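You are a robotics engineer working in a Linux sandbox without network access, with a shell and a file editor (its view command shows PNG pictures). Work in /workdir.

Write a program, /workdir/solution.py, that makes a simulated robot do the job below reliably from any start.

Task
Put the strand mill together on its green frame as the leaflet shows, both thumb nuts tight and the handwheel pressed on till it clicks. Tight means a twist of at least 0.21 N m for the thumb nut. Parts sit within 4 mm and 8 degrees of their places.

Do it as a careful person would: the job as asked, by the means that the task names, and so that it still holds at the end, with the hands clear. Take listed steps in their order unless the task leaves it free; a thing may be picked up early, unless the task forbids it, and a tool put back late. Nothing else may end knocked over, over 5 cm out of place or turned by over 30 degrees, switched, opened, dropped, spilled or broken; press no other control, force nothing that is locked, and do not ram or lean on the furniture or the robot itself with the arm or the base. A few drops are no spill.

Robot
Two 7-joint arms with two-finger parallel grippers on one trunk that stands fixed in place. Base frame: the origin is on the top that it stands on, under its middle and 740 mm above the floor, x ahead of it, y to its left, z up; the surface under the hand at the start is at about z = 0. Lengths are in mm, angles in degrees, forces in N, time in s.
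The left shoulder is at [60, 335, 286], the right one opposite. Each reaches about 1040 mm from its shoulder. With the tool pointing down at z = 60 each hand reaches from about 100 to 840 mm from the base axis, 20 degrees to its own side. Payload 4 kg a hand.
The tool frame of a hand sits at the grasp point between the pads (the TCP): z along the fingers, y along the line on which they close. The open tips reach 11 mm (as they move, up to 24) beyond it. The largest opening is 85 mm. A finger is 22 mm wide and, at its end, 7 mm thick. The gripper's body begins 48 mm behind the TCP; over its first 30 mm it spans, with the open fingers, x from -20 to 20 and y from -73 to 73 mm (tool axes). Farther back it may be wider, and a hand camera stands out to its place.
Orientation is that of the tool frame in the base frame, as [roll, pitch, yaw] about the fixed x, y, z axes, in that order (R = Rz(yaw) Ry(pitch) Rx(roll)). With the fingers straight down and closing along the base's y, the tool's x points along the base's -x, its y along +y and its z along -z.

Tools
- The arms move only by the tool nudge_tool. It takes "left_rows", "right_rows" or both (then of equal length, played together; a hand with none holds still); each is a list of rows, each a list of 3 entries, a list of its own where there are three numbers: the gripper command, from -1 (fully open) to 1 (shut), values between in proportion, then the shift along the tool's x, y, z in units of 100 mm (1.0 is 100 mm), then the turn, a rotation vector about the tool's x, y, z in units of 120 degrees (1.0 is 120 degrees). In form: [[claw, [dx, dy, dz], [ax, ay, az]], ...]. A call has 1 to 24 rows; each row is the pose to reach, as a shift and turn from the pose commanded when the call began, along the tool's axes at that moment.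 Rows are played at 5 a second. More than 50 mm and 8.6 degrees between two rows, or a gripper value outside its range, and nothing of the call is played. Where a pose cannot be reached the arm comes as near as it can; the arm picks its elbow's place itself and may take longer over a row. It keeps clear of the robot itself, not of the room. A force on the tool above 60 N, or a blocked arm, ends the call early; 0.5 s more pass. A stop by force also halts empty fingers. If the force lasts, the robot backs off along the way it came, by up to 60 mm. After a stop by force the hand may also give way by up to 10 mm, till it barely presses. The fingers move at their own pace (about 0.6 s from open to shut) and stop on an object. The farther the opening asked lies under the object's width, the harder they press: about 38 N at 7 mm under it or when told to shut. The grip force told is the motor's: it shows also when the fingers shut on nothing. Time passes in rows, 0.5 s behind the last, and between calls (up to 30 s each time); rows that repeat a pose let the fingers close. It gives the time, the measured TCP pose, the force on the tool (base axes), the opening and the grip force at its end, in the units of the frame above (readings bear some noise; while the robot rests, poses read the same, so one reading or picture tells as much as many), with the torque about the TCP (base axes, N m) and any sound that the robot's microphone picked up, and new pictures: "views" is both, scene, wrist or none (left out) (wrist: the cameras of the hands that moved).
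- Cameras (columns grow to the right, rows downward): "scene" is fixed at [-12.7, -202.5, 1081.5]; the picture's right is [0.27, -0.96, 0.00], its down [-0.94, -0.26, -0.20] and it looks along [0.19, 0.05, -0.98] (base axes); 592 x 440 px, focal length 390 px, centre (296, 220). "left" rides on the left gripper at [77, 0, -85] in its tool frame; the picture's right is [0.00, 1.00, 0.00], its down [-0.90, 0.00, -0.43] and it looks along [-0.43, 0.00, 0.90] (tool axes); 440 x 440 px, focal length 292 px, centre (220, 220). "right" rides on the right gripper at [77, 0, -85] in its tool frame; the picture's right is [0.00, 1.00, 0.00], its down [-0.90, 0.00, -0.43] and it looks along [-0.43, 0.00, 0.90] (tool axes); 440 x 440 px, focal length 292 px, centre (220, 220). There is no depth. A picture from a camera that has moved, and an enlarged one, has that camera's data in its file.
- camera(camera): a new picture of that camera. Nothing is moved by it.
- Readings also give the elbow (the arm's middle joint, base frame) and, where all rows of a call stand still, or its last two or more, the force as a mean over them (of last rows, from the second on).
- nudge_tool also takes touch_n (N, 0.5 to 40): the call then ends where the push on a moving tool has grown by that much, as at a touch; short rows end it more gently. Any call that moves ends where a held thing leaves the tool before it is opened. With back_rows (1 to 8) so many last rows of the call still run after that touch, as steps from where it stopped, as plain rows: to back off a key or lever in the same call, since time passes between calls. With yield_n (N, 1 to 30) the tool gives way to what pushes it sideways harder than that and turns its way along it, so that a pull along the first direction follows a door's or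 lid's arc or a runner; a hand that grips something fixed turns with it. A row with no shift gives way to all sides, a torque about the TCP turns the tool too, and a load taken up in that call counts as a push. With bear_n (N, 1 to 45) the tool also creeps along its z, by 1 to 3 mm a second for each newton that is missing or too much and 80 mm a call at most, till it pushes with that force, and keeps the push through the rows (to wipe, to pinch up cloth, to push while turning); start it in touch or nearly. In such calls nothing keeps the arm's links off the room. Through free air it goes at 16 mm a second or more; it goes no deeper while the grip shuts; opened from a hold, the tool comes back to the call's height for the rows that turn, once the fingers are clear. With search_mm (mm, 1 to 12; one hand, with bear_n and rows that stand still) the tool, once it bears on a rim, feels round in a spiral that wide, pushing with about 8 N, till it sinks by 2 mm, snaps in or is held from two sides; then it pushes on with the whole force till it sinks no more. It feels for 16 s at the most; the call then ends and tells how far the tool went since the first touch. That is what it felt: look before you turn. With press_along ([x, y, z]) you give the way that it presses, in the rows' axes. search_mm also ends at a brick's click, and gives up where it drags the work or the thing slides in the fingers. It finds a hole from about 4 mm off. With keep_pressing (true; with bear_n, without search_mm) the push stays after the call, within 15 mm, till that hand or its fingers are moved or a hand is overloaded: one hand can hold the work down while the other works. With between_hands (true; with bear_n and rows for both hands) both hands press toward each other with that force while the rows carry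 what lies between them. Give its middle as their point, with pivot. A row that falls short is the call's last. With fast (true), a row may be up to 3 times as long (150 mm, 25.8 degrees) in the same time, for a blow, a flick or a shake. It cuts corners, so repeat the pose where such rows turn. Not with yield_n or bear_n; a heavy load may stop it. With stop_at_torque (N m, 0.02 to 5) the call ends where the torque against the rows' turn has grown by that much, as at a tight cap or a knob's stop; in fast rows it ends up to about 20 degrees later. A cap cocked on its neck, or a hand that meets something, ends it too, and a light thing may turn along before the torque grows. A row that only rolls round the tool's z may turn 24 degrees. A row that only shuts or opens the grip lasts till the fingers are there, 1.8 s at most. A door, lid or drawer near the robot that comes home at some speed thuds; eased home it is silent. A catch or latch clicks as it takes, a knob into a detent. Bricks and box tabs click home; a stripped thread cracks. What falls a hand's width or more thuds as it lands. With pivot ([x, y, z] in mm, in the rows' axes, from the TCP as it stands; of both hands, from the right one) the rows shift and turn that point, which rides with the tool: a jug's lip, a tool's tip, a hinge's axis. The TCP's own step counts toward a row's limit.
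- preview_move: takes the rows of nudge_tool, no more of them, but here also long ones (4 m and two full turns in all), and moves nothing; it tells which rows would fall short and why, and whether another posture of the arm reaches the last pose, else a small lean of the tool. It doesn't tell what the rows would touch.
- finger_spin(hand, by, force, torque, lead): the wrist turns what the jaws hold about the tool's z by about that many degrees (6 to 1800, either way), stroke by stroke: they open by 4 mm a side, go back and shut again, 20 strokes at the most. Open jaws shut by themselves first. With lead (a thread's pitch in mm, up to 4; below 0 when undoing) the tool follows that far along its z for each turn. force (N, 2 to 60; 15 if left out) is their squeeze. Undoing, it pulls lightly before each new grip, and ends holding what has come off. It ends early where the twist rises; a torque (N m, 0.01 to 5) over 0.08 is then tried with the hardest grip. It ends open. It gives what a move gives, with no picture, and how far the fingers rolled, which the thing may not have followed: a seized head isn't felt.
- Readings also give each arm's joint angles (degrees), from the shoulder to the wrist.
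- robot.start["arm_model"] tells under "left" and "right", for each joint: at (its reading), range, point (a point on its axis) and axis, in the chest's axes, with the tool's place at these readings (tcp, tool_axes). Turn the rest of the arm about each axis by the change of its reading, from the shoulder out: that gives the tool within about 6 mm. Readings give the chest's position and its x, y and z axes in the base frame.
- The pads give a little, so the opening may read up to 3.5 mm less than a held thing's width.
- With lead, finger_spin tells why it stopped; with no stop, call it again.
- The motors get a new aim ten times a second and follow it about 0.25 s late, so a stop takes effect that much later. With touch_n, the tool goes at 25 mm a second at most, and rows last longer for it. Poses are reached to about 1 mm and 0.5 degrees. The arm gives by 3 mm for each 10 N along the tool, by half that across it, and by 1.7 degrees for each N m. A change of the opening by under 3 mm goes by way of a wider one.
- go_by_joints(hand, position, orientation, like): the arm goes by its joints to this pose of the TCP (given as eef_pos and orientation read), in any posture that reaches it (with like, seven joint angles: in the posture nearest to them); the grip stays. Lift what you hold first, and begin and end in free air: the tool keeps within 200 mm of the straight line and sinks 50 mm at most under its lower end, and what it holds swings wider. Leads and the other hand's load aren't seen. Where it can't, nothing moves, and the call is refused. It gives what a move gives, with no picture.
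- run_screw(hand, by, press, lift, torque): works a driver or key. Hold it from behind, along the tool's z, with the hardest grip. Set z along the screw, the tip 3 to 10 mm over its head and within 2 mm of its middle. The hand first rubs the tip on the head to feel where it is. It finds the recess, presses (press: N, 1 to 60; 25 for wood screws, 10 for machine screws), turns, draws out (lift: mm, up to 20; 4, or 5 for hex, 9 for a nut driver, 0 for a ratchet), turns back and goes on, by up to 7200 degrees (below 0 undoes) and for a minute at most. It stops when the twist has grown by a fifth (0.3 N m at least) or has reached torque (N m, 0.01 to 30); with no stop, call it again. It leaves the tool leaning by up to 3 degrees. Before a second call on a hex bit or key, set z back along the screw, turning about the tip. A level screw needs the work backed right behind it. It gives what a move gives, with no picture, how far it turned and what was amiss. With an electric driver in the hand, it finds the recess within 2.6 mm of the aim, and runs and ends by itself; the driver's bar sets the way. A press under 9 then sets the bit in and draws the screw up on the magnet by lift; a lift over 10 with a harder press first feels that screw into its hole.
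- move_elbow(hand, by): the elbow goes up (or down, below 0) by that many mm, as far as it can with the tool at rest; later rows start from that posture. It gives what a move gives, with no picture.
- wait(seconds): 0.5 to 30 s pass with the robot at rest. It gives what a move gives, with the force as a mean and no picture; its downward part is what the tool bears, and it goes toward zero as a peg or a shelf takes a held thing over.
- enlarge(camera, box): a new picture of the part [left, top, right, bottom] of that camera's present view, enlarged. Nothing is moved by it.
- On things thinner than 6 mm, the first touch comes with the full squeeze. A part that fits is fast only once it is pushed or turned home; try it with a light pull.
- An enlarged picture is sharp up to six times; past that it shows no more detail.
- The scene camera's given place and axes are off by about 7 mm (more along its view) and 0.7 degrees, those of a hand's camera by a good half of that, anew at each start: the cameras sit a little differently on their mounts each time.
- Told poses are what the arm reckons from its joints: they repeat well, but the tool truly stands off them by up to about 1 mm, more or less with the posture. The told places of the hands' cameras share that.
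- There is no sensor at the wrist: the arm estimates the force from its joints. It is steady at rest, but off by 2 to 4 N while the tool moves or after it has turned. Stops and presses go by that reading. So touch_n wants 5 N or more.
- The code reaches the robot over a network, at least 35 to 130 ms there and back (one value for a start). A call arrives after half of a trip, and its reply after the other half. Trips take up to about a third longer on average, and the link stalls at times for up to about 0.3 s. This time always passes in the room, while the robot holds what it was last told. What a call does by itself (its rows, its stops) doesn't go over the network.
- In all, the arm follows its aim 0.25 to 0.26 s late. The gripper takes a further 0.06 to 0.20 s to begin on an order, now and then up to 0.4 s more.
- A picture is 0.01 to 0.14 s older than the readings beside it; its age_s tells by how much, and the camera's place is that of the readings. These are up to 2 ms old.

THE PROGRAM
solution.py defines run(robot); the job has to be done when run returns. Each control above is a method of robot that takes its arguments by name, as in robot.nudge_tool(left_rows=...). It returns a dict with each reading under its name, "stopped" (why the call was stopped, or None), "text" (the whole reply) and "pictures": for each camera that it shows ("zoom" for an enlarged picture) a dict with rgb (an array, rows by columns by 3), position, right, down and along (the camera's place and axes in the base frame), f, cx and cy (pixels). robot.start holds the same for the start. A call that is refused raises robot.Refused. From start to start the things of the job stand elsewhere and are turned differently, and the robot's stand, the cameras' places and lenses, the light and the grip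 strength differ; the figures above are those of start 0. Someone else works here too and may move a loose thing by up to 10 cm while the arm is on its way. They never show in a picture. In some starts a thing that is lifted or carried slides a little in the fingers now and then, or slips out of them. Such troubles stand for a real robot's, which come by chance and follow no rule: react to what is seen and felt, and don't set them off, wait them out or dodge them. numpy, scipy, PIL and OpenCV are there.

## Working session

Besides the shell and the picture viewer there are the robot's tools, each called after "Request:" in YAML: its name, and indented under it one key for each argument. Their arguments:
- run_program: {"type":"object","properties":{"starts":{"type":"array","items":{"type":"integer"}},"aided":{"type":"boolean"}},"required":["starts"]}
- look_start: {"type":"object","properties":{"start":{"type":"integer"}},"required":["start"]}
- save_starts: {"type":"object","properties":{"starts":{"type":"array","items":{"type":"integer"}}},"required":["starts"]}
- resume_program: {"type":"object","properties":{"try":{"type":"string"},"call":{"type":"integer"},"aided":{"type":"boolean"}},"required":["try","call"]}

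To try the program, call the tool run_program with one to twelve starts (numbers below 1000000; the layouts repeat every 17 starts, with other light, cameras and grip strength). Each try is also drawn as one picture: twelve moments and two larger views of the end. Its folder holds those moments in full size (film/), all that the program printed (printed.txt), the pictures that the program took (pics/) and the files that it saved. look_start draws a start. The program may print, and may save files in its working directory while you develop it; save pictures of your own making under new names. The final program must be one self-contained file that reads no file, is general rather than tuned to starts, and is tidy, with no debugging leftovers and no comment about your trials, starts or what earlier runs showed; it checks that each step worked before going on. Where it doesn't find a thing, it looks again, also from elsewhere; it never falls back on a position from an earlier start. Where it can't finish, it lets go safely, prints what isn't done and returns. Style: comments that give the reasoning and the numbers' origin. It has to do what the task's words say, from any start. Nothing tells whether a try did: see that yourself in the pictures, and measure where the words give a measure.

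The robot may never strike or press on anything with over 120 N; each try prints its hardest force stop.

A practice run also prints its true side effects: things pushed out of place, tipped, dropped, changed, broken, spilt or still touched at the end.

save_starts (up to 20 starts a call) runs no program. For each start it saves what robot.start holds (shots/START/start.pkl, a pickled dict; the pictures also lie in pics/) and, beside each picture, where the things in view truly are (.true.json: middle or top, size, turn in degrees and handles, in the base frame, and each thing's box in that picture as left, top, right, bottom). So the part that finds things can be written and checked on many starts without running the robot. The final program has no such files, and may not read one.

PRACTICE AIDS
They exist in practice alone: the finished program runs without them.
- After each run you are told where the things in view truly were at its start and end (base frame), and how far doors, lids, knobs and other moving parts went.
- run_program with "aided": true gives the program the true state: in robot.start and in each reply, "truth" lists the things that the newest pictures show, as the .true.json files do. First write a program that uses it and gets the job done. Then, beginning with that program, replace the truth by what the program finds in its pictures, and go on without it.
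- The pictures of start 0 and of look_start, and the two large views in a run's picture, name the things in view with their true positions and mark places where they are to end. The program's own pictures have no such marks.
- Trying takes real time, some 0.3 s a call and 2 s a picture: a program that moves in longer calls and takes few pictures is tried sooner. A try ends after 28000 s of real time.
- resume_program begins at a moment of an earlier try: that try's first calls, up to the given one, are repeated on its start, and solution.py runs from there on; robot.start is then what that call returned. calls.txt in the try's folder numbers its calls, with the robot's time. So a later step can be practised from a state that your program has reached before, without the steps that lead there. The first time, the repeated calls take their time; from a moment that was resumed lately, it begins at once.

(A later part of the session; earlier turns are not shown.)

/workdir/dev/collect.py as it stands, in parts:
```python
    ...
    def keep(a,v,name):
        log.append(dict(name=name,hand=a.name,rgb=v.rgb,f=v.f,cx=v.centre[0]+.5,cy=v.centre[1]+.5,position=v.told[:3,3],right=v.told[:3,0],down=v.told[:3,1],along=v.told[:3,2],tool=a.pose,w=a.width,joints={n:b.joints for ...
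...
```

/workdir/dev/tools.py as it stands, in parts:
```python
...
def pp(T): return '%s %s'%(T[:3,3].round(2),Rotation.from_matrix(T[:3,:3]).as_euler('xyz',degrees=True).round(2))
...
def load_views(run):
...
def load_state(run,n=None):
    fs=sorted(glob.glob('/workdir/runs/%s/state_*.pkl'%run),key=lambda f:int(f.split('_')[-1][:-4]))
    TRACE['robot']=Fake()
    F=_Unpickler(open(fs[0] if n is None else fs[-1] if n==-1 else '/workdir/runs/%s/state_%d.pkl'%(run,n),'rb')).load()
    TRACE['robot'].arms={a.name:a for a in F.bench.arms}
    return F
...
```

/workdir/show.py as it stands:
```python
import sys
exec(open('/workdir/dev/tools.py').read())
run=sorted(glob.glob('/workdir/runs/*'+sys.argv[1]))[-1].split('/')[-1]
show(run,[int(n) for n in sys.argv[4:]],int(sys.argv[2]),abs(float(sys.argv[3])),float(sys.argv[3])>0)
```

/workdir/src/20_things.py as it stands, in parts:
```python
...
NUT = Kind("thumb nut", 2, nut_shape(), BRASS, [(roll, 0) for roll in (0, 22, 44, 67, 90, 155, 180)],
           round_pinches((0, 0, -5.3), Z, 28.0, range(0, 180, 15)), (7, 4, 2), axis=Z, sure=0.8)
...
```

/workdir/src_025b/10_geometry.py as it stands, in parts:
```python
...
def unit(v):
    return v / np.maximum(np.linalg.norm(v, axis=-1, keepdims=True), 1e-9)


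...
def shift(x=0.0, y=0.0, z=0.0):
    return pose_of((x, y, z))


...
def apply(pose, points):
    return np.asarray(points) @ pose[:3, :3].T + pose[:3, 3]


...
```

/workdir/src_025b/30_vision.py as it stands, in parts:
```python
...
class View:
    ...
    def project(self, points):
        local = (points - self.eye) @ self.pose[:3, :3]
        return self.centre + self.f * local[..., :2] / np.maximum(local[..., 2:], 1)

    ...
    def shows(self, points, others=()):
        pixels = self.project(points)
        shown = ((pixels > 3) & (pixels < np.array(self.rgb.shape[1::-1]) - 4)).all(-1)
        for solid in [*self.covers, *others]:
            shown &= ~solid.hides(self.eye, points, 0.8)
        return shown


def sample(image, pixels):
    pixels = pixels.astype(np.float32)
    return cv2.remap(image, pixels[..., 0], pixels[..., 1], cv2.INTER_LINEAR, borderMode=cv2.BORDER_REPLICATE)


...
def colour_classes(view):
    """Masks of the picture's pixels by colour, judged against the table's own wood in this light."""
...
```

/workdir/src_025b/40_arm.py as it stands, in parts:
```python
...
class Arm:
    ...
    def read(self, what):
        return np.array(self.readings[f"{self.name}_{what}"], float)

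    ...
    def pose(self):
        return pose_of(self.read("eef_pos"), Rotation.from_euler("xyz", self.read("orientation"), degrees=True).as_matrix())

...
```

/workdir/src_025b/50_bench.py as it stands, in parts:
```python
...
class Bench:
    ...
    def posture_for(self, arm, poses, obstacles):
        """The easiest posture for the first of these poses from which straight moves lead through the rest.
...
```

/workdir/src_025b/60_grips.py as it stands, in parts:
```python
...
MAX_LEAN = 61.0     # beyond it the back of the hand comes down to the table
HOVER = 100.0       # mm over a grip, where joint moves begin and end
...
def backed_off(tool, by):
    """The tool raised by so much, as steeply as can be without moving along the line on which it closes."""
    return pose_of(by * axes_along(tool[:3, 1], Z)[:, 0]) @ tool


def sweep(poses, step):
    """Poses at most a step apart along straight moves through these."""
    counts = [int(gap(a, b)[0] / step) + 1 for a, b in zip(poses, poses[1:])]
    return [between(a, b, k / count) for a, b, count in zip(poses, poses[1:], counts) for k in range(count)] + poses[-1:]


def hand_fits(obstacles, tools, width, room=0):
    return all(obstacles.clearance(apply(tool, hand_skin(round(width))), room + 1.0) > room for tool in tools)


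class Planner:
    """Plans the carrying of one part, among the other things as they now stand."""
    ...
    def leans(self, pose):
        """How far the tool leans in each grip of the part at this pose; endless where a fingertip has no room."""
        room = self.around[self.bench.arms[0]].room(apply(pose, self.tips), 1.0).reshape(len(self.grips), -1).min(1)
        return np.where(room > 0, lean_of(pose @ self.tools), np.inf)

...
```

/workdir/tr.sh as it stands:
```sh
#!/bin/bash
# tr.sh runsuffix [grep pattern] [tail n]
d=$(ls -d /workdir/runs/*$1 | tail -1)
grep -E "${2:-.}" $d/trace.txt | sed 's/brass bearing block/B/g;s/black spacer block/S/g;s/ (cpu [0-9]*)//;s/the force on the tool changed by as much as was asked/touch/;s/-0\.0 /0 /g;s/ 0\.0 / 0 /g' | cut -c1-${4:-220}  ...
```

Request:
run_program:
  starts: [23,27,18,19,20,21,22,40]

```text
start 23: the program ran to its end; ended at 2036 s after 712 calls; force stops 0; side effects: none; picture: runs/026_start23/film.png
truly, at the start (base frame, mm): brass bearing block middle [416.0, 654.0, 8.0], turned 119.0 degrees; black spacer block middle [106.0, 519.0, 26.0], turned 57.0 degrees; brass bearing block middle [95.0, 600.0, 18.0], turned -50.0 degrees; brass bearing block middle [151.0, 303.0, 8.0], turned 126.0 degrees; black spacer block middle [202.0, 364.0, 23.0], turned -110.0 degrees; brass bearing block middle [172.0, 664.0, 18.0], turned -50.0 degrees; top plate middle [374.0, 335.0, 15.0], turned -96.0 degrees; silver grooved roller middle [145.0, 67.0, 32.0], turned 3.0 degrees; white grooved roller middle [212.0, 76.0, 32.0], turned -3.0 degrees; thumb nut middle [357.0, 522.0, 8.0], turned -42.0 degrees; thumb nut middle [453.0, 175.0, 8.0], turned -107.0 degrees; red handwheel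 middle [289.0, -13.0, 38.0], turned -180.0 degrees; gold divider middle [327.0, -175.0, 22.0], turned -90.0 degrees; roller board middle [220.0, 66.0, 17.0], turned -90.0 degrees; gold divider middle [291.0, -175.0, 22.0], turned -90.0 degrees; window lid middle [465.0, -175.0, 17.0], turned -90.0 degrees
truly, at the end (base frame, mm): brass bearing block middle [270.0, 380.0, 42.0], turned 90.0 degrees; black spacer block middle [270.0, 380.0, 64.0], turned -90.0 degrees; brass bearing block middle [270.0, 380.0, 87.0], turned 91.0 degrees; brass bearing block middle [269.0, 240.0, 42.0], turned -90.0 degrees; black spacer block middle [269.0, 240.0, 64.0], turned -90.0 degrees; brass bearing block middle [269.0, 240.0, 87.0], turned 91.0 degrees; top plate middle [270.0, 310.0, 109.0], turned -90.0 degrees; silver grooved roller middle [270.0, 303.0, 49.0], turned 0.0 degrees; white grooved roller middle [270.0, 310.0, 80.0], turned -179.0 degrees; thumb nut middle [246.0, 380.0, 109.0], turned -110.0 degrees; thumb nut middle [294.0, 240.0, 109.0], turned -117.0 degrees; red handwheel middle [269.0, 205.0, 49.0], turned 179.0 degrees; orange laddu middle [240.0, -564.0, 23.0], turned 90.0 degrees; orange laddu middle [313.0, -564.0, 23.0], turned -129.0 degrees; block board middle [178.0, 578.0, 5.0], turned -50.0 degrees; square steel tray middle [313.0, -637.0, 6.0], turned -90.0 degrees
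truly, parts that move: second light switch rocker turns from -7 (shut) to 7 (open) degrees: 7 at the start, 7 to 7 on the way, 7 at the end; light switch rocker turns from -7 (shut) to 7 (open) degrees: 7 at the start, 7 to 7 on the way, 7 at the end
looking round: done
left lower bearing block: done
right lower bearing block: done
silver roller: done
left spacer block: done
right spacer block: stopped (right hand): the held thing left the tool; the commanded pose is now the measured one
right spacer block: done
white roller: done
left upper bearing block: done
right upper bearing block: stopped in row 3 (left hand): the held thing left the tool; the commanded pose is now the measured one
right upper bearing block: stopped in row 6 (right hand): the held thing left the tool; the commanded pose is now the measured one
right upper bearing block: stopped (left hand): the held thing left the tool; the commanded pose is now the measured one
right upper bearing block: stopped in row 4 (right hand): the held thing left the tool; the commanded pose is now the measured one
right upper bearing block: done
top plate: done
left thumb nut: done
right thumb nut: done
handwheel: done
hands clear: done
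The strand mill is together.

start 27: the program ran to its end; ended at 2464 s after 919 calls; force stops 1, the hardest at 62 N; side effects: none; picture: runs/026_start27/film.png
truly, at the start (base frame, mm): brass bearing block middle [137.0, 137.0, 8.0], turned 84.0 degrees; black spacer block middle [445.0, 469.0, 16.0], turned 77.0 degrees; brass bearing block middle [244.0, 401.0, 18.0], turned -88.0 degrees; brass bearing block middle [376.0, 233.0, 17.0], turned 130.0 degrees; brass bearing block middle [344.0, 405.0, 18.0], turned -88.0 degrees; top plate middle [404.0, 63.0, 15.0], turned -94.0 degrees; silver grooved roller middle [137.0, -154.0, 32.0], turned 12.0 degrees; white grooved roller middle [202.0, -135.0, 32.0], turned 6.0 degrees; thumb nut middle [267.0, 218.0, 14.0], turned 0.0 degrees; thumb nut middle [392.0, -234.0, 8.0], turned -64.0 degrees; red handwheel middle [291.0, -211.0, 38.0], turned -171.0 degrees; mill leaflet middle [601.0, 188.0, 133.0], turned -93.0 degrees; roller board middle [211.0, -143.0, 17.0], turned -81.0 degrees; block board middle [296.0, 333.0, 5.0], turned -88.0 degrees
truly, at the end (base frame, mm): brass bearing block middle [270.0, 40.0, 42.0], turned 91.0 degrees; black spacer block middle [270.0, 40.0, 64.0], turned 90.0 degrees; black spacer block middle [271.0, 180.0, 64.0], turned -90.0 degrees; brass bearing block middle [270.0, 39.0, 87.0], turned 90.0 degrees; top plate middle [270.0, 111.0, 109.0], turned -90.0 degrees; silver grooved roller middle [271.0, 102.0, 80.0], turned 180.0 degrees; white grooved roller middle [270.0, 111.0, 49.0], turned 0.0 degrees; thumb nut middle [294.0, 40.0, 109.0], turned 11.0 degrees; thumb nut middle [246.0, 180.0, 109.0], turned -26.0 degrees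; red handwheel middle [246.0, -127.0, 20.0], turned 120.0 degrees; red gift box middle [305.0, -605.0, 26.0], turned -90.0 degrees; orange laddu middle [240.0, -764.0, 23.0], turned 90.0 degrees; orange laddu middle [313.0, -764.0, 23.0], turned -129.0 degrees; square steel tray middle [313.0, -837.0, 6.0], turned -90.0 degrees; gold divider middle [219.0, -375.0, 22.0], turned -90.0 degrees; gold divider middle [255.0, -375.0, 22.0], turned -90.0 degrees
looking round: done
solution.py:256: UserWarning: Gimbal lock detected. Setting third angle to zero since it is not possible to uniquely determine all angles.
  print("%s %s%s (cpu %.0f)" % (what, " ".join(_short(v) for v in values), tag, time.process_time()), file=TRACE["file"], flush=True)
left lower bearing block: done
right lower bearing block: done
silver roller: done
left spacer block: done
right spacer block: done
white roller: done
left upper bearing block: done
right upper bearing block: done
top plate: done
left thumb nut: done
right thumb nut: done
handwheel: the handwheel has shifted in the fingers
handwheel: go_by_joints was refused: it found no way there; nothing moved
handwheel: the handwheel has slid too far in the fingers
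handwheel: the handwheel has slid too far in the fingers
handwheel: the handwheel does not click
handwheel: the handwheel has slid too far in the fingers
handwheel: the handwheel has slid too far in the fingers
handwheel: the handwheel has slid too far in the fingers
handwheel: stopped in row 5 (left hand): the force on the tool passed its limit at 62 N (the readings are from after the stop); the commanded pose is now the measured one
handwheel: no grip reaches the handwheel
hands clear: done
NOT DONE: handwheel

start 18: the program ran to its end; ended at 1746 s after 607 calls; force stops 0; side effects: none; picture: runs/026_start18/film.png
truly, at the start (base frame, mm): brass bearing block middle [59.0, 216.0, 8.0], turned 1.0 degrees; black spacer block middle [223.0, 120.0, 26.0], turned 146.0 degrees; brass bearing block middle [280.0, 462.0, 18.0], turned -105.0 degrees; brass bearing block middle [90.0, 45.0, 8.0], turned -6.0 degrees; brass bearing block middle [377.0, 436.0, 18.0], turned -105.0 degrees; top plate middle [351.0, 149.0, 15.0], turned -80.0 degrees; silver grooved roller middle [186.0, -122.0, 32.0], turned 2.0 degrees; white grooved roller middle [254.0, -115.0, 32.0], turned -5.0 degrees; thumb nut middle [420.0, -116.0, 8.0], turned -89.0 degrees; thumb nut middle [369.0, 31.0, 8.0], turned -179.0 degrees; red handwheel middle [328.0, -206.0, 38.0], turned 179.0 degrees; mill leaflet middle [549.0, 132.0, 133.0], turned -90.0 degrees; block board middle [310.0, 382.0, 5.0], turned -105.0 degrees; roller board middle [261.0, -125.0, 17.0], turned -91.0 degrees
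truly, at the end (base frame, mm): brass bearing block middle [219.0, 40.0, 87.0], turned -90.0 degrees; brass bearing block middle [220.0, 40.0, 42.0], turned 89.0 degrees; black spacer block middle [220.0, 40.0, 64.0], turned -90.0 degrees; top plate middle [220.0, 110.0, 109.0], turned 90.0 degrees; white grooved roller middle [220.0, 111.0, 80.0], turned 0.0 degrees; thumb nut middle [244.0, 40.0, 109.0], turned -139.0 degrees; thumb nut middle [196.0, 180.0, 109.0], turned 118.0 degrees; red handwheel middle [220.0, 4.0, 49.0], turned 179.0 degrees; red gift box middle [255.0, -605.0, 26.0], turned -90.0 degrees; orange laddu middle [263.0, -764.0, 23.0], turned -129.0 degrees; orange laddu middle [190.0, -764.0, 23.0], turned 90.0 degrees; cup of fried rings middle [336.0, -764.0, 20.0], turned 12.0 degrees; gift box leaflet middle [524.0, -715.0, 133.0], turned -90.0 degrees; square steel tray middle [263.0, -837.0, 6.0], turned -90.0 degrees; gold divider middle [241.0, -375.0, 22.0], turned -90.0 degrees; gold divider middle [205.0, -375.0, 22.0], turned -90.0 degrees
looking round: done
left lower bearing block: done
right lower bearing block: done
silver roller: done
left spacer block: stopped in row 1 (left hand): the held thing left the tool; the commanded pose is now the measured one
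left spacer block: done
right spacer block: done
white roller: done
left upper bearing block: the brass bearing block has shifted in the fingers
left upper bearing block: done
right upper bearing block: done
top plate: done
left thumb nut: the thumb nut is not seen where it lay
left thumb nut: done
right thumb nut: done
handwheel: done
hands clear: done
The strand mill is together.

start 19: the program ran to its end; ended at 1487 s after 516 calls; force stops 0; side effects: none; picture: runs/026_start19/film.png
truly, at the start (base frame, mm): brass bearing block middle [340.0, 303.0, 18.0], turned -163.0 degrees; black spacer block middle [518.0, 344.0, 16.0], turned 104.0 degrees; brass bearing block middle [200.0, 425.0, 18.0], turned -72.0 degrees; brass bearing block middle [196.0, 144.0, 14.0], turned 130.0 degrees; black spacer block middle [111.0, 176.0, 16.0], turned 126.0 degrees; brass bearing block middle [295.0, 456.0, 18.0], turned -72.0 degrees; top plate middle [393.0, 99.0, 15.0], turned -85.0 degrees; silver grooved roller middle [191.0, -129.0, 32.0], turned 0.0 degrees; white grooved roller middle [259.0, -124.0, 32.0], turned -6.0 degrees; thumb nut middle [469.0, -207.0, 8.0], turned -29.0 degrees; thumb nut middle [283.0, 147.0, 18.0], turned -157.0 degrees; red handwheel middle [330.0, -217.0, 38.0], turned 177.0 degrees; mill leaflet middle [590.0, 69.0, 133.0], turned -80.0 degrees; roller board middle [266.0, -134.0, 17.0], turned -93.0 degrees; block board middle [270.0, 374.0, 5.0], turned -72.0 degrees; gold divider middle [327.0, -375.0, 22.0], turned -90.0 degrees
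truly, at the end (base frame, mm): brass bearing block middle [270.0, 39.0, 42.0], turned 90.0 degrees; black spacer block middle [270.0, 40.0, 64.0], turned -90.0 degrees; black spacer block middle [270.0, 180.0, 64.0], turned 90.0 degrees; brass bearing block middle [270.0, 40.0, 87.0], turned 90.0 degrees; top plate middle [271.0, 111.0, 109.0], turned -90.0 degrees; white grooved roller middle [270.0, 111.0, 80.0], turned 0.0 degrees; thumb nut middle [294.0, 40.0, 109.0], turned 14.0 degrees; thumb nut middle [246.0, 180.0, 109.0], turned -116.0 degrees; red handwheel middle [270.0, 4.0, 49.0], turned 180.0 degrees; red gift box middle [305.0, -605.0, 26.0], turned -90.0 degrees; orange laddu middle [240.0, -764.0, 23.0], turned 90.0 degrees; orange laddu middle [313.0, -764.0, 23.0], turned -129.0 degrees; square steel tray middle [313.0, -837.0, 6.0], turned -90.0 degrees; gold divider middle [219.0, -375.0, 22.0], turned -90.0 degrees; gold divider middle [255.0, -375.0, 22.0], turned -90.0 degrees; gold divider middle [291.0, -375.0, 22.0], turned -90.0 degrees
looking round: done
left lower bearing block: done
right lower bearing block: done
silver roller: done
left spacer block: done
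right spacer block: done
white roller: done
left upper bearing block: done
right upper bearing block: done
top plate: done
left thumb nut: done
right thumb nut: done
handwheel: done
hands clear: done
The strand mill is together.

start 20: the program ran to its end; ended at 1515 s after 508 calls; force stops 0; side effects: none; picture: runs/026_start20/film.png
truly, at the start (base frame, mm): brass bearing block middle [411.0, 188.0, 8.0], turned 135.0 degrees; black spacer block middle [90.0, -217.0, 16.0], turned 33.0 degrees; brass bearing block middle [124.0, 171.0, 18.0], turned -78.0 degrees; brass bearing block middle [107.0, 11.0, 17.0], turned 122.0 degrees; black spacer block middle [464.0, 71.0, 16.0], turned 141.0 degrees; brass bearing block middle [221.0, 191.0, 18.0], turned -78.0 degrees; top plate middle [354.0, -151.0, 15.0], turned -90.0 degrees; silver grooved roller middle [183.0, -376.0, 32.0], turned 1.0 degrees; white grooved roller middle [250.0, -369.0, 32.0], turned -5.0 degrees; thumb nut middle [-7.0, -236.0, 8.0], turned -141.0 degrees; thumb nut middle [383.0, -374.0, 8.0], turned 139.0 degrees; red handwheel middle [323.0, -461.0, 38.0], turned 178.0 degrees; mill leaflet middle [537.0, -210.0, 133.0], turned -86.0 degrees; window lid middle [415.0, -625.0, 17.0], turned -90.0 degrees; roller board middle [258.0, -380.0, 17.0], turned -92.0 degrees; gold divider middle [277.0, -625.0, 22.0], turned -90.0 degrees
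truly, at the end (base frame, mm): brass bearing block middle [220.0, -210.0, 42.0], turned -89.0 degrees; black spacer block middle [220.0, -210.0, 64.0], turned -90.0 degrees; brass bearing block middle [220.0, -209.0, 87.0], turned -90.0 degrees; top plate middle [220.0, -139.0, 109.0], turned -90.0 degrees; white grooved roller middle [220.0, -140.0, 80.0], turned 180.0 degrees; thumb nut middle [196.0, -70.0, 109.0], turned 22.0 degrees; thumb nut middle [244.0, -210.0, 109.0], turned -169.0 degrees; red handwheel middle [220.0, -246.0, 49.0], turned 180.0 degrees; gold divider middle [241.0, -625.0, 22.0], turned -90.0 degrees; gold divider middle [205.0, -625.0, 22.0], turned -90.0 degrees; gold divider middle [277.0, -625.0, 22.0], turned -90.0 degrees; gold divider middle [169.0, -625.0, 22.0], turned -90.0 degrees; divider rack middle [223.0, -625.0, 9.0], turned -90.0 degrees; window lid middle [415.0, -625.0, 17.0], turned -90.0 degrees; red gift box middle [255.0, -855.0, 26.0], turned -90.0 degrees; roller board middle [258.0, -380.0, 17.0], turned -92.0 degrees
looking round: done
left lower bearing block: done
right lower bearing block: done
silver roller: done
left spacer block: done
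right spacer block: done
white roller: done
left upper bearing block: done
right upper bearing block: done
top plate: done
left thumb nut: done
right thumb nut: done
handwheel: done
hands clear: done
The strand mill is together.

start 21: the program ran to its end; ended at 1570 s after 518 calls; force stops 0; side effects: none; picture: runs/026_start21/film.png
truly, at the start (base frame, mm): brass bearing block middle [78.0, 99.0, 8.0], turned 166.0 degrees; black spacer block middle [-7.0, 213.0, 16.0], turned 83.0 degrees; brass bearing block middle [225.0, 321.0, 18.0], turned -89.0 degrees; brass bearing block middle [431.0, 277.0, 8.0], turned 174.0 degrees; black spacer block middle [230.0, 193.0, 26.0], turned -12.0 degrees; brass bearing block middle [325.0, 322.0, 18.0], turned -89.0 degrees; top plate middle [347.0, 26.0, 15.0], turned -89.0 degrees; silver grooved roller middle [190.0, -224.0, 32.0], turned 4.0 degrees; white grooved roller middle [257.0, -214.0, 32.0], turned -3.0 degrees; thumb nut middle [403.0, -171.0, 8.0], turned 118.0 degrees; thumb nut middle [109.0, -21.0, 8.0], turned -127.0 degrees; red handwheel middle [334.0, -302.0, 38.0], turned -179.0 degrees; mill leaflet middle [555.0, -90.0, 133.0], turned -93.0 degrees; block board middle [275.0, 251.0, 5.0], turned -89.0 degrees; roller board middle [265.0, -224.0, 17.0], turned -89.0 degrees
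truly, at the end (base frame, mm): black spacer block middle [220.0, -61.0, 65.0], turned -90.0 degrees; brass bearing block middle [220.0, -61.0, 42.0], turned 90.0 degrees; brass bearing block middle [220.0, -60.0, 88.0], turned -90.0 degrees; top plate middle [220.0, 11.0, 109.0], turned -90.0 degrees; silver grooved roller middle [220.0, 1.0, 49.0], turned 0.0 degrees; white grooved roller middle [220.0, 10.0, 80.0], turned -180.0 degrees; thumb nut middle [196.0, 80.0, 109.0], turned 37.0 degrees; thumb nut middle [52.0, -32.0, 8.0], turned -20.0 degrees; red handwheel middle [334.0, -302.0, 38.0], turned -179.0 degrees; red gift box middle [255.0, -705.0, 26.0], turned -90.0 degrees; gold divider middle [241.0, -475.0, 22.0], turned -90.0 degrees; gold divider middle [205.0, -475.0, 22.0], turned -90.0 degrees; gold divider middle [277.0, -475.0, 22.0], turned -90.0 degrees; gold divider middle [169.0, -475.0, 22.0], turned -90.0 degrees; divider rack middle [223.0, -475.0, 9.0], turned -90.0 degrees; orange laddu middle [190.0, -864.0, 23.0], turned 90.0 degrees
looking round: done
left lower bearing block: done
right lower bearing block: done
silver roller: done
left spacer block: done
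right spacer block: done
white roller: done
left upper bearing block: done
right upper bearing block: done
top plate: done
left thumb nut: the thumb nut has slipped out of the fingers
left thumb nut: done
right thumb nut: no grip reaches the thumb nut
right thumb nut: no grip reaches the thumb nut
right thumb nut: no grip reaches the thumb nut
right thumb nut: no grip reaches the thumb nut
right thumb nut: no grip reaches the thumb nut
right thumb nut: no grip reaches the thumb nut
right thumb nut: no grip reaches the thumb nut
right thumb nut: no grip reaches the thumb nut
right thumb nut: no grip reaches the thumb nut
right thumb nut: no grip reaches the thumb nut
hands clear: done
NOT DONE: right thumb nut, handwheel

start 22: the program ran to its end; ended at 1750 s after 602 calls; force stops 0; side effects: none; picture: runs/026_start22/film.png
truly, at the start (base frame, mm): brass bearing block middle [291.0, 426.0, 8.0], turned 145.0 degrees; black spacer block middle [105.0, 20.0, 16.0], turned 107.0 degrees; brass bearing block middle [211.0, 324.0, 18.0], turned -89.0 degrees; brass bearing block middle [356.0, 159.0, 18.0], turned -151.0 degrees; black spacer block middle [213.0, -21.0, 26.0], turned -79.0 degrees; brass bearing block middle [311.0, 325.0, 18.0], turned -89.0 degrees; top plate middle [326.0, 25.0, 15.0], turned -92.0 degrees; silver grooved roller middle [198.0, -238.0, 32.0], turned 2.0 degrees; white grooved roller middle [265.0, -233.0, 32.0], turned -5.0 degrees; thumb nut middle [325.0, -243.0, 18.0], turned 156.0 degrees; thumb nut middle [307.0, -100.0, 8.0], turned 0.0 degrees; red handwheel middle [337.0, -326.0, 38.0], turned 177.0 degrees; mill leaflet middle [537.0, 48.0, 133.0], turned -79.0 degrees; second light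 switch rocker middle [686.0, 287.0, 503.0], turned to 7.0 degrees (shut -7.0, open 7.0); light switch rocker middle [686.0, 314.0, 503.0], turned to 7.0 degrees (shut -7.0, open 7.0); roller board middle [273.0, -243.0, 17.0], turned -93.0 degrees
truly, at the end (base frame, mm): brass bearing block middle [220.0, -60.0, 42.0], turned 90.0 degrees; black spacer block middle [220.0, -60.0, 64.0], turned -90.0 degrees; brass bearing block middle [220.0, 80.0, 87.0], turned -90.0 degrees; brass bearing block middle [220.0, 80.0, 42.0], turned 90.0 degrees; black spacer block middle [220.0, 80.0, 64.0], turned -90.0 degrees; brass bearing block middle [220.0, -61.0, 87.0], turned -90.0 degrees; top plate middle [220.0, 11.0, 109.0], turned 90.0 degrees; silver grooved roller middle [220.0, 2.0, 49.0], turned 180.0 degrees; white grooved roller middle [220.0, 10.0, 80.0], turned 180.0 degrees; thumb nut middle [244.0, -60.0, 109.0], turned 92.0 degrees; thumb nut middle [196.0, 80.0, 109.0], turned -7.0 degrees; red handwheel middle [220.0, -96.0, 49.0], turned 0.0 degrees; red gift box middle [255.0, -705.0, 26.0], turned -90.0 degrees; gold divider middle [241.0, -475.0, 22.0], turned -90.0 degrees; gold divider middle [205.0, -475.0, 22.0], turned -90.0 degrees; gold divider middle [277.0, -475.0, 22.0], turned -90.0 degrees
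truly, parts that move: second light switch rocker turns from -7 (shut) to 7 (open) degrees: 7 at the start, 7 to 7 on the way, 7 at the end; light switch rocker turns from -7 (shut) to 7 (open) degrees: 7 at the start, 7 to 7 on the way, 7 at the end
looking round: done
left lower bearing block: stopped in row 3 (right hand): the held thing left the tool; the commanded pose is now the measured one
left lower bearing block: done
right lower bearing block: done
silver roller: done
left spacer block: done
right spacer block: stopped (left hand): the held thing left the tool; the commanded pose is now the measured one
right spacer block: done
white roller: done
left upper bearing block: done
right upper bearing block: done
top plate: done
left thumb nut: done
right thumb nut: done
handwheel: done
hands clear: done
The strand mill is together.

start 40: the program ran to its end; ended at 1492 s after 527 calls; force stops 0; side effects: none; picture: runs/026_start40/film.png
truly, at the start (base frame, mm): brass bearing block middle [416.0, 654.0, 8.0], turned 119.0 degrees; black spacer block middle [106.0, 519.0, 26.0], turned 57.0 degrees; brass bearing block middle [95.0, 600.0, 18.0], turned -50.0 degrees; brass bearing block middle [151.0, 303.0, 8.0], turned 126.0 degrees; black spacer block middle [202.0, 364.0, 23.0], turned -110.0 degrees; brass bearing block middle [172.0, 664.0, 18.0], turned -50.0 degrees; top plate middle [374.0, 335.0, 15.0], turned -96.0 degrees; silver grooved roller middle [145.0, 67.0, 32.0], turned 3.0 degrees; white grooved roller middle [212.0, 76.0, 32.0], turned -3.0 degrees; thumb nut middle [357.0, 522.0, 8.0], turned -42.0 degrees; thumb nut middle [453.0, 175.0, 8.0], turned -107.0 degrees; red handwheel middle [289.0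, -13.0, 38.0], turned -180.0 degrees; mill leaflet middle [615.0, 305.0, 133.0], turned -86.0 degrees; roller board middle [220.0, 66.0, 17.0], turned -90.0 degrees; gold divider middle [327.0, -175.0, 22.0], turned -90.0 degrees; gold divider middle [291.0, -175.0, 22.0], turned -90.0 degrees
truly, at the end (base frame, mm): brass bearing block middle [270.0, 380.0, 42.0], turned 90.0 degrees; black spacer block middle [270.0, 380.0, 64.0], turned -90.0 degrees; brass bearing block middle [270.0, 380.0, 87.0], turned -90.0 degrees; brass bearing block middle [269.0, 240.0, 42.0], turned 90.0 degrees; black spacer block middle [269.0, 240.0, 64.0], turned -90.0 degrees; brass bearing block middle [270.0, 240.0, 87.0], turned 90.0 degrees; top plate middle [270.0, 309.0, 109.0], turned -90.0 degrees; silver grooved roller middle [270.0, 303.0, 49.0], turned 0.0 degrees; thumb nut middle [246.0, 380.0, 109.0], turned -40.0 degrees; thumb nut middle [294.0, 240.0, 109.0], turned 137.0 degrees; red handwheel middle [269.0, 205.0, 49.0], turned 179.0 degrees; orange laddu middle [240.0, -564.0, 23.0], turned 90.0 degrees; orange laddu middle [313.0, -564.0, 23.0], turned -129.0 degrees; block board middle [178.0, 578.0, 5.0], turned -50.0 degrees; square steel tray middle [313.0, -637.0, 6.0], turned -90.0 degrees; cup of fried rings middle [386.0, -564.0, 20.0], turned 12.0 degrees
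looking round: done
left lower bearing block: done
right lower bearing block: done
silver roller: done
left spacer block: done
right spacer block: done
white roller: done
left upper bearing block: done
right upper bearing block: done
top plate: done
left thumb nut: done
right thumb nut: done
handwheel: done
hands clear: done
The strand mill is together.
```

```bash
cd /workdir && ./tr.sh 026_start27 'roller' 60 200
```

```text
search [406.41 88.29 10.00] [123.50 69.49] [B S silver roller white roller top plate] None #2
search [403.47 63.52 10.00] [167.12 70.02] [silver roller white roller top plate] None #8
search [202.90 -181.66 10.00] [30.92 99.97] [B silver roller white roller top plate] None #12
search [389.41 64.31 10.00] [48.20 167.74] [silver roller white roller top plate] None #14
search [196.05 -141.81 10.00] [31.27 152.41] [silver roller white roller top plate] None #15
search [127.82 -157.08 10.00] [27.89 161.16] [silver roller white roller top plate] [white roller <135.7 -148.3 29.9 | -0.7 -2.7 9.8>] #17
search [191.18 -84.30 10.00] [30.30 92.86] [silver roller top plate] None #19
search [403.11 61.09 10.00] [164.70 67.99] [silver roller top plate] [top plate <405.6 64.7 -4.1 | -0.9 0.3 176.2>] #20
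search [196.76 -135.13 10.00] [30.92 168.80] [silver roller] [silver roller <201.8 -134.6 32.7 | -1.9 1.5 9.4>] #21
STEP silver roller 170 428.20
inspect silver roller <201.8 -134.6 32.7 | -1.9 0 9.5> <201.2 -133.6 30.7 | -0.9 0.3 -170.6> #44
inspect silver roller <201.8 -134.6 32.7 | -1.9 0 9.5> <201.4 -134.6 32.5 | 0 -1.9 9.4> #45
plan silver roller left <0.0 0 12.4 | 180.0 0 90.0> 30.00 48.00 0.00 0.00 <270.2 109.8 49.0 | 0 0.0 0.1>
confirm silver roller <-0.5 -0.1 0.3 | 0.2 -0.1 0.3> 0.78 #51
STEP white roller 254 628.50
inspect white roller <135.7 -148.3 29.9 | 0 0 9.7> <135.5 -145.9 32.9 | 0.2 -0.1 -170.6> #68
inspect white roller <135.7 -148.3 29.9 | 0 0 9.7> <135.7 -145.4 31.7 | -0.2 -1.0 9.5> #69
plan white roller left <0.0 0 12.4 | 180.0 0 90.0> 30.00 48.00 0.00 0.00 <270.2 109.8 80.0 | 0 0.0 -179.9>
confirm white roller <-0.5 0 0.1 | 0.2 0 -0.0> 0.82 #75
```

```bash
cd /workdir && sed -n '/STEP left thumb nut/,$p' runs/026_start21/trace.txt | grep -v '^call\|^nut' | cut -c1-200 | head -50; grep 'search.*\[thumb nut <' runs/026_start21/trace.txt | cut -c1-220
```

```text
STEP left thumb nut 363 858.20 (cpu 160)
try 363 (cpu 160)
inspect thumb nut <111.1 -20.9 17.0 | -0.0 0.0 151.5> <109.9 -20.8 15.6 | 1.7 -1.8 71.3> #92 (cpu 162)
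inspect thumb nut <111.1 -20.9 17.0 | -0.0 0.0 151.5> <110.3 -20.9 14.3 | 0.5 0.2 178.7> #93 (cpu 163)
inspected <109.9 -20.8 15.0 | -0.0 0.0 -150.0> 0.35 (cpu 163)
plan thumb nut left <0.0 1.4 11.2 | 180.0 5.0 90.0> 28.00 46.00 5.00 5.00 <195.9 79.7 116.0 | 0.0 0.0 150.1> (cpu 167)
approach 90.00 <110.0 -20.8 15.2 | -0.0 0.0 -149.4> 0.97 #94 (cpu 168)
approach 45 <109.9 -20.9 15.1 | -0.1 0.0 -148.9> 0.99 #95 (cpu 168)
shut 27.60 28.00 <110.4 -22.3 27.0 | 180.0 5.0 -59.1> <110.6 -22.2 26.2 | -180.0 5.1 -58.9> [-0.50 1.10 1.30] (cpu 168)
TROUBLE the thumb nut has slipped out of the fingers (cpu 168)
try 386 (cpu 168)
search [60.04 -35.34 10.00] [24.35 14.92] [thumb nut] [thumb nut <53.2 -32.2 1.0 | 179.8 -0.6 1.7>] #96 (cpu 169)
inspect thumb nut <404.5 -169.6 15.8 | -0.0 0.0 54.3> <402.6 -171.4 14.0 | -0.0 0.5 179.5> #97 (cpu 170)
inspect thumb nut <404.5 -169.6 15.8 | -0.0 0.0 54.3> <403.1 -171.0 12.0 | 10.0 3.4 -165.3> #98 (cpu 171)
inspected <403.1 -171.7 15.0 | -0.0 0.0 40.6> -1.19 (cpu 171)
plan thumb nut left <-0.0 0.0 11.2 | 180.0 0.0 180.0> 28.00 46.00 0.00 0.00 <195.9 79.7 116.0 | 0.0 0.0 0.1> (cpu 172)
approach 90.00 <404.2 -170.1 15.2 | 0.0 0.0 41.0> 1.00 #99 (cpu 172)
approach 45 <404.1 -170.3 15.3 | 0.0 0.0 41.6> 1.00 #100 (cpu 172)
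shut 27.10 28.00 <403.8 -170.3 26.6 | -179.9 0.0 -138.4> <404.1 -170.2 26.5 | 180.0 -0.0 -138.4> [-0.50 -0.90 -1.40] (cpu 172)
hold <-0.1 -0.0 0.1 | 0.3 0.2 0.0> [1.00 1.00] 27.10 #101 (cpu 174)
hold <0.0 0.1 0.0 | 0.1 -0.1 -0.0> [1.00 0.99] 27.10 #102 (cpu 177)
sight <0.4 0.3 0.0 | -0.0 0.0 0.0> 0.75 #103 (cpu 177)
felt <-23.6 70.4 124.5 | 0.1 0.0 -0.3> 0.44 [-2.90 0.90 1.40] (cpu 177)
confirm thumb nut <0.8 0.4 0.5 | -0.1 0.1 -0.1> 1.00 #108 (cpu 178)
STEP right thumb nut 441 1204.80 (cpu 178)
try 441 (cpu 178)
inspect thumb nut <53.1 -32.2 1.0 | -180.0 0.0 -106.3> <53.3 -31.6 -1.3 | 179.5 0.1 6.7> #109 (cpu 179)
inspect thumb nut <53.1 -32.2 1.0 | -180.0 0.0 -106.3> <52.5 -31.4 -0.5 | 179.4 0.7 -180.0> #110 (cpu 181)
inspected <52.8 -31.5 0.0 | -180.0 0.0 174.6> -1.27 (cpu 181)
TROUBLE no grip reaches the thumb nut (cpu 191)
try 449 (cpu 191)
inspect thumb nut <52.8 -31.5 0.0 | -180.0 0.0 174.6> <52.7 -31.8 -0.4 | 179.5 0.2 6.3> #111 (cpu 193)
inspect thumb nut <52.8 -31.5 0.0 | -180.0 0.0 174.6> <52.5 -31.6 -1.7 | 179.1 0.5 -180.0> #112 (cpu 194)
inspected <52.6 -31.7 0.0 | -180.0 0.0 92.9> -0.90 (cpu 194)
TROUBLE no grip reaches the thumb nut (cpu 206)
try 457 (cpu 206)
inspect thumb nut <52.6 -31.7 0.0 | -180.0 0.0 92.9> <52.6 -31.9 -0.2 | 179.4 0.1 6.6> #113 (cpu 207)
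inspect thumb nut <52.6 -31.7 0.0 | -180.0 0.0 92.9> <52.3 -31.4 -1.1 | 179.0 0.5 -180.0> #114 (cpu 209)
inspected <52.3 -31.6 0.0 | -180.0 0.0 96.1> -0.70 (cpu 209)
TROUBLE no grip reaches the thumb nut (cpu 219)
try 464 (cpu 219)
inspect thumb nut <52.3 -31.6 0.0 | -180.0 0.0 96.1> <52.5 -31.8 -0.3 | 179.5 0.1 6.8> #115 (cpu 221)
inspect thumb nut <52.3 -31.6 0.0 | -180.0 0.0 96.1> <52.1 -30.9 -1.0 | 178.0 -0.8 -180.0> #116 (cpu 222)
inspected <52.2 -31.3 0.0 | -180.0 0.0 55.4> -0.85 (cpu 222)
TROUBLE no grip reaches the thumb nut (cpu 229)
try 472 (cpu 229)
inspect thumb nut <52.2 -31.3 0.0 | -180.0 0.0 55.4> <52.8 -31.9 0.2 | 179.6 -0.1 6.5> #117 (cpu 231)
inspect thumb nut <52.2 -31.3 0.0 | -180.0 0.0 55.4> <52.1 -31.4 -1.9 | -178.5 0.5 0.0> #118 (cpu 232)
inspected <52.4 -31.6 0.0 | -180.0 0.0 54.2> -0.72 (cpu 232)
TROUBLE no grip reaches the thumb nut (cpu 240)
search [405.79 -173.53 10.00] [26.02 26.13] [thumb nut] [thumb nut <404.3 -169.5 15.8 | -0.8 -1.0 0.7>] #7 (cpu 50)
search [108.81 -21.34 10.00] [26.19 28.01] [thumb nut] [thumb nut <109.6 -21.0 13.5 | 0.1 -0.1 0.6>] #11 (cpu 59)
search [108.97 -20.14 10.00] [24.50 26.06] [thumb nut] [thumb nut <111.0 -21.1 17.0 | -0.6 0.9 -152.1>] #51 (cpu 106)
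search [60.04 -35.34 10.00] [24.35 14.92] [thumb nut] [thumb nut <53.2 -32.2 1.0 | 179.8 -0.6 1.7>] #96 (cpu 169)
```

```bash
cd /workdir && python3 show.py 026_start27 4 0.8 15 17 21 44 45 68 69 51 && cp tmp/m.png tmp/m1.png && python3 show.py 026_start21 3 1 96 109 110
```

```text
(no output)
```

View /workdir/tmp/m1.png

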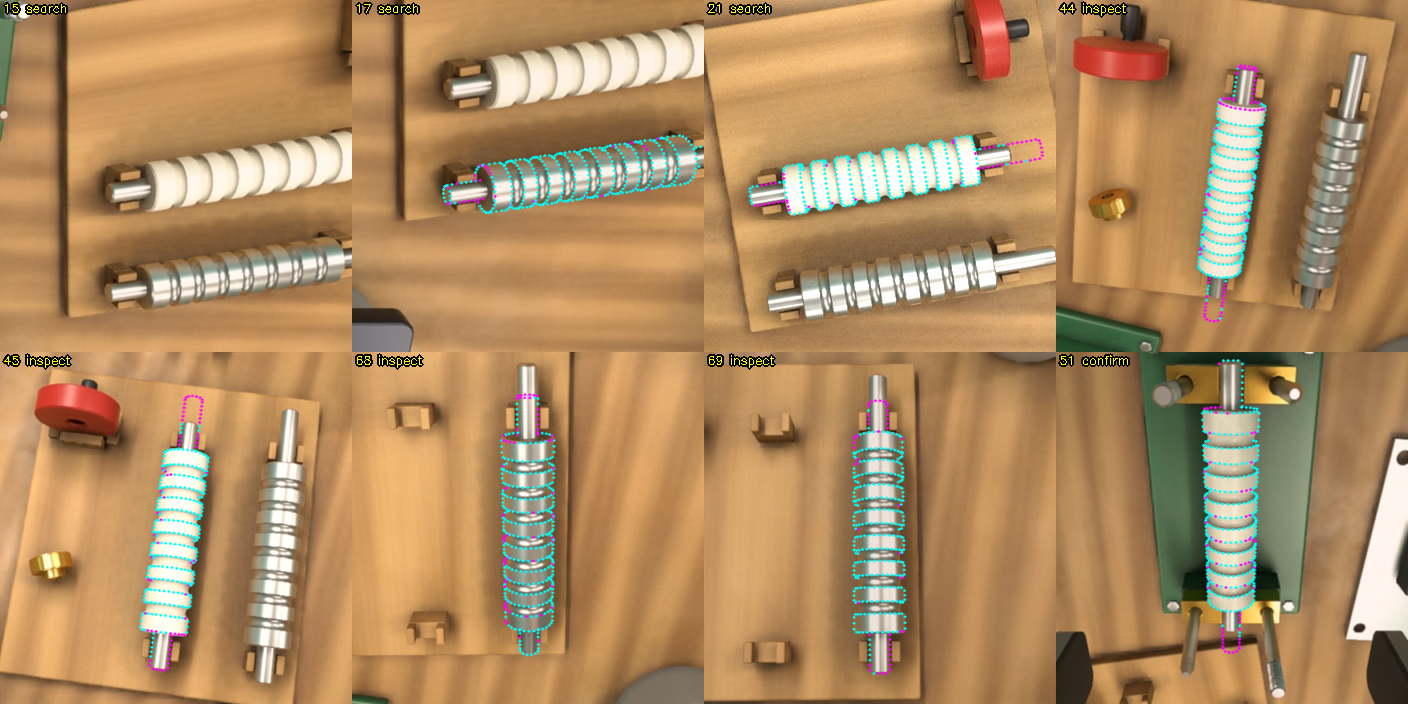

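View /workdir/tmp/m.png

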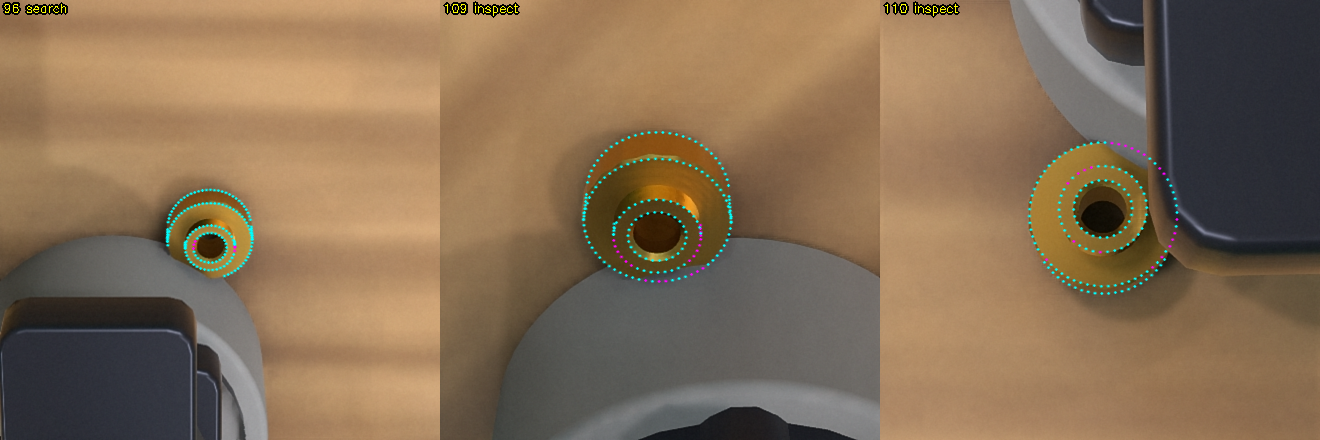

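```bash
cd /workdir && cat > tmp/ro.py <<'EOF'
exec(open('/workdir/dev/tools.py').read())
rows=[];keep=[]
ribs=np.array([[15*np.cos(a),y,15*np.sin(a)] for y in np.arange(-52.5,53,15) for a in np.radians(np.arange(0,360,7.5))])
for run in sorted(glob.glob('/workdir/runs/02[456]_*')):
    name=run.split('/')[-1]
    try: V=load_views(name)
    except Exception as e: print(name,e);continue
    for n,d in V.items():
        if d['found'] and 'roller' in d['found'][0]:
            k,p=d['found'];v=d['view']
            true=k[:5]
            if name=='026_start27': true='white' if true=='silve' else 'silve'
            P=apply(p,ribs);N=(ribs*[1,0,1]/15)@p[:3,:3].T
            ok=((N*unit(v.eye-P)).sum(1)>0.5)&v.shows(P,d['others'])
            c=sample(v.smooth,v.project(P[ok])[None])[0];L=np.log(c+6)
            cl=colour_classes(v);logs=np.log(v.smooth+6)
            light=np.median(logs[cl['wood'],1]) if cl['wood'].any() else np.nan
            wood=np.median(np.diff(logs,axis=2)[cl['wood']],0)
            t=np.diff(L,axis=1)
            q=np.percentile(L[:,1],[10,25,50,75,90])
            rows.append((true,d['what'],name,n,q[2]-light,q[1]-light,q[4]-q[0],np.median(t@wood/(wood@wood)),np.median(c[:,1])))
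            del v.smooth;keep.append((true,name,d))
pickle.dump([(t,n,dict(d,view=dict(d['view'].__dict__,covers=[s.__dict__ for s in d['view'].covers]),others=[s.__dict__ for s in d['others']],values=None)) for t,n,d in keep],open('/workdir/tmp/rollers.pkl','wb'))
for what in ('search','inspect','approach','hold','confirm'):
    for true in('silve','white'):
        a=np.array([r[4:] for r in rows if r[0]==true and r[1]==what])
        print(what,true,len(a),'min',a.min(0),'med',np.median(a,0),'max',a.max(0))
EOF
python3 tmp/ro.py
```

```text
search silve 26 min [  0.01  -0.19   0.47  -0.13 134.69] med [  0.17  -0.     0.67   0.03 173.29] max [  0.47   0.12   0.9    0.18 221.76]
search white 26 min [  0.42   0.42   0.    -0.05 212.28] med [  0.5    0.48   0.06   0.03 253.  ] max [  0.59   0.55   0.16   0.14 254.61]
inspect silve 48 min [ -0.06  -0.21   0.41  -0.21 134.2 ] med [  0.14  -0.03   0.65   0.03 171.58] max [  0.39   0.12   0.86   0.2  237.55]
inspect white 44 min [  0.27   0.27   0.    -0.07 222.65] med [  0.41   0.4    0.07   0.01 252.96] max [  0.59   0.56   0.21   0.18 254.68]
approach silve 48 min [ -0.14  -0.28   0.41  -0.23 105.87] med [  0.05  -0.07   0.58   0.06 137.  ] max [  0.44   0.15   0.79   0.21 195.84]
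approach white 46 min [  0.35   0.23   0.01  -0.08 205.97] med [  0.48   0.43   0.13   0.11 243.21] max [  0.64   0.61   0.4    0.26 254.64]
hold silve 48 min [-0.31 -0.54  0.46 -0.4  83.69] med [ -0.13  -0.25   0.72   0.01 122.06] max [  0.18  -0.09   1.42   0.16 162.02]
hold white 46 min [  0.06  -0.26   0.33  -0.1  136.73] med [  0.36   0.12   0.6    0.16 200.96] max [  0.47   0.21   0.88   0.29 253.54]
confirm silve 24 min [ -0.11  -0.21   0.24  -0.22 108.66] med [  0.06  -0.01   0.42   0.06 142.69] max [  0.29   0.08   0.89   0.2  171.02]
confirm white 23 min [  0.47   0.4    0.04  -0.08 183.51] med [  0.6    0.55   0.18   0.14 231.5 ] max [  0.68   0.63   0.31   0.3  254.21]
```

```bash
cd /workdir && cat > tmp/nu.py <<'EOF'
exec(open('/workdir/dev/tools.py').read())
F=load_state('026_start21',449);b=F.bench
part=[p for p in b.parts if p.kind is NUT and not p.fitted][0];print(pp(part.pose))
P=Planner(b,part);le=P.leans(part.pose);print(len(le),(le<MAX_LEAN).sum(),np.sort(le)[:5])
print(b.arms[0].chain.low,b.arms[0].chain.high)
c=collections.Counter()
for g in np.where(le<80)[0]:
    grip=P.grips[g];tool=part.pose@grip.tool
    for arm in b.arms:
        way=sweep([tool,backed_off(tool,HOVER)],12)
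        r='attool' if not hand_fits(P.around[arm],way[:1],35) else 'way' if not hand_fits(P.around[arm],way,35) else 'ok'
        if r!='attool':
            r+=' along' if hand_fits(P.around[arm],sweep([tool,tool@shift(z=-100)],12),35) else ''
            r+=' post' if b.posture_for(arm,[tool],P.around[arm]) else ' nopost'
        c[arm.name,int(le[g]//15*15),r]+=1
for k in sorted(c): print(k,c[k])
EOF
python3 tmp/nu.py
```

```text
[ 52.77 -31.49   0.  ] [-180.      0.    174.59]
12096 68 [0. 0. 0. 0. 5.]
[-175. -126. -175.    2. -175. -117. -175.] [175. 126. 175. 145. 175. 117. 175.]
('left', 0, 'attool') 16
('left', 15, 'attool') 12
('left', 30, 'attool') 14
('left', 45, 'attool') 20
('left', 60, 'attool') 22
('left', 75, 'attool') 8
('right', 0, 'attool') 16
('right', 15, 'attool') 12
('right', 30, 'attool') 14
('right', 45, 'attool') 20
('right', 60, 'attool') 22
('right', 75, 'attool') 8
```

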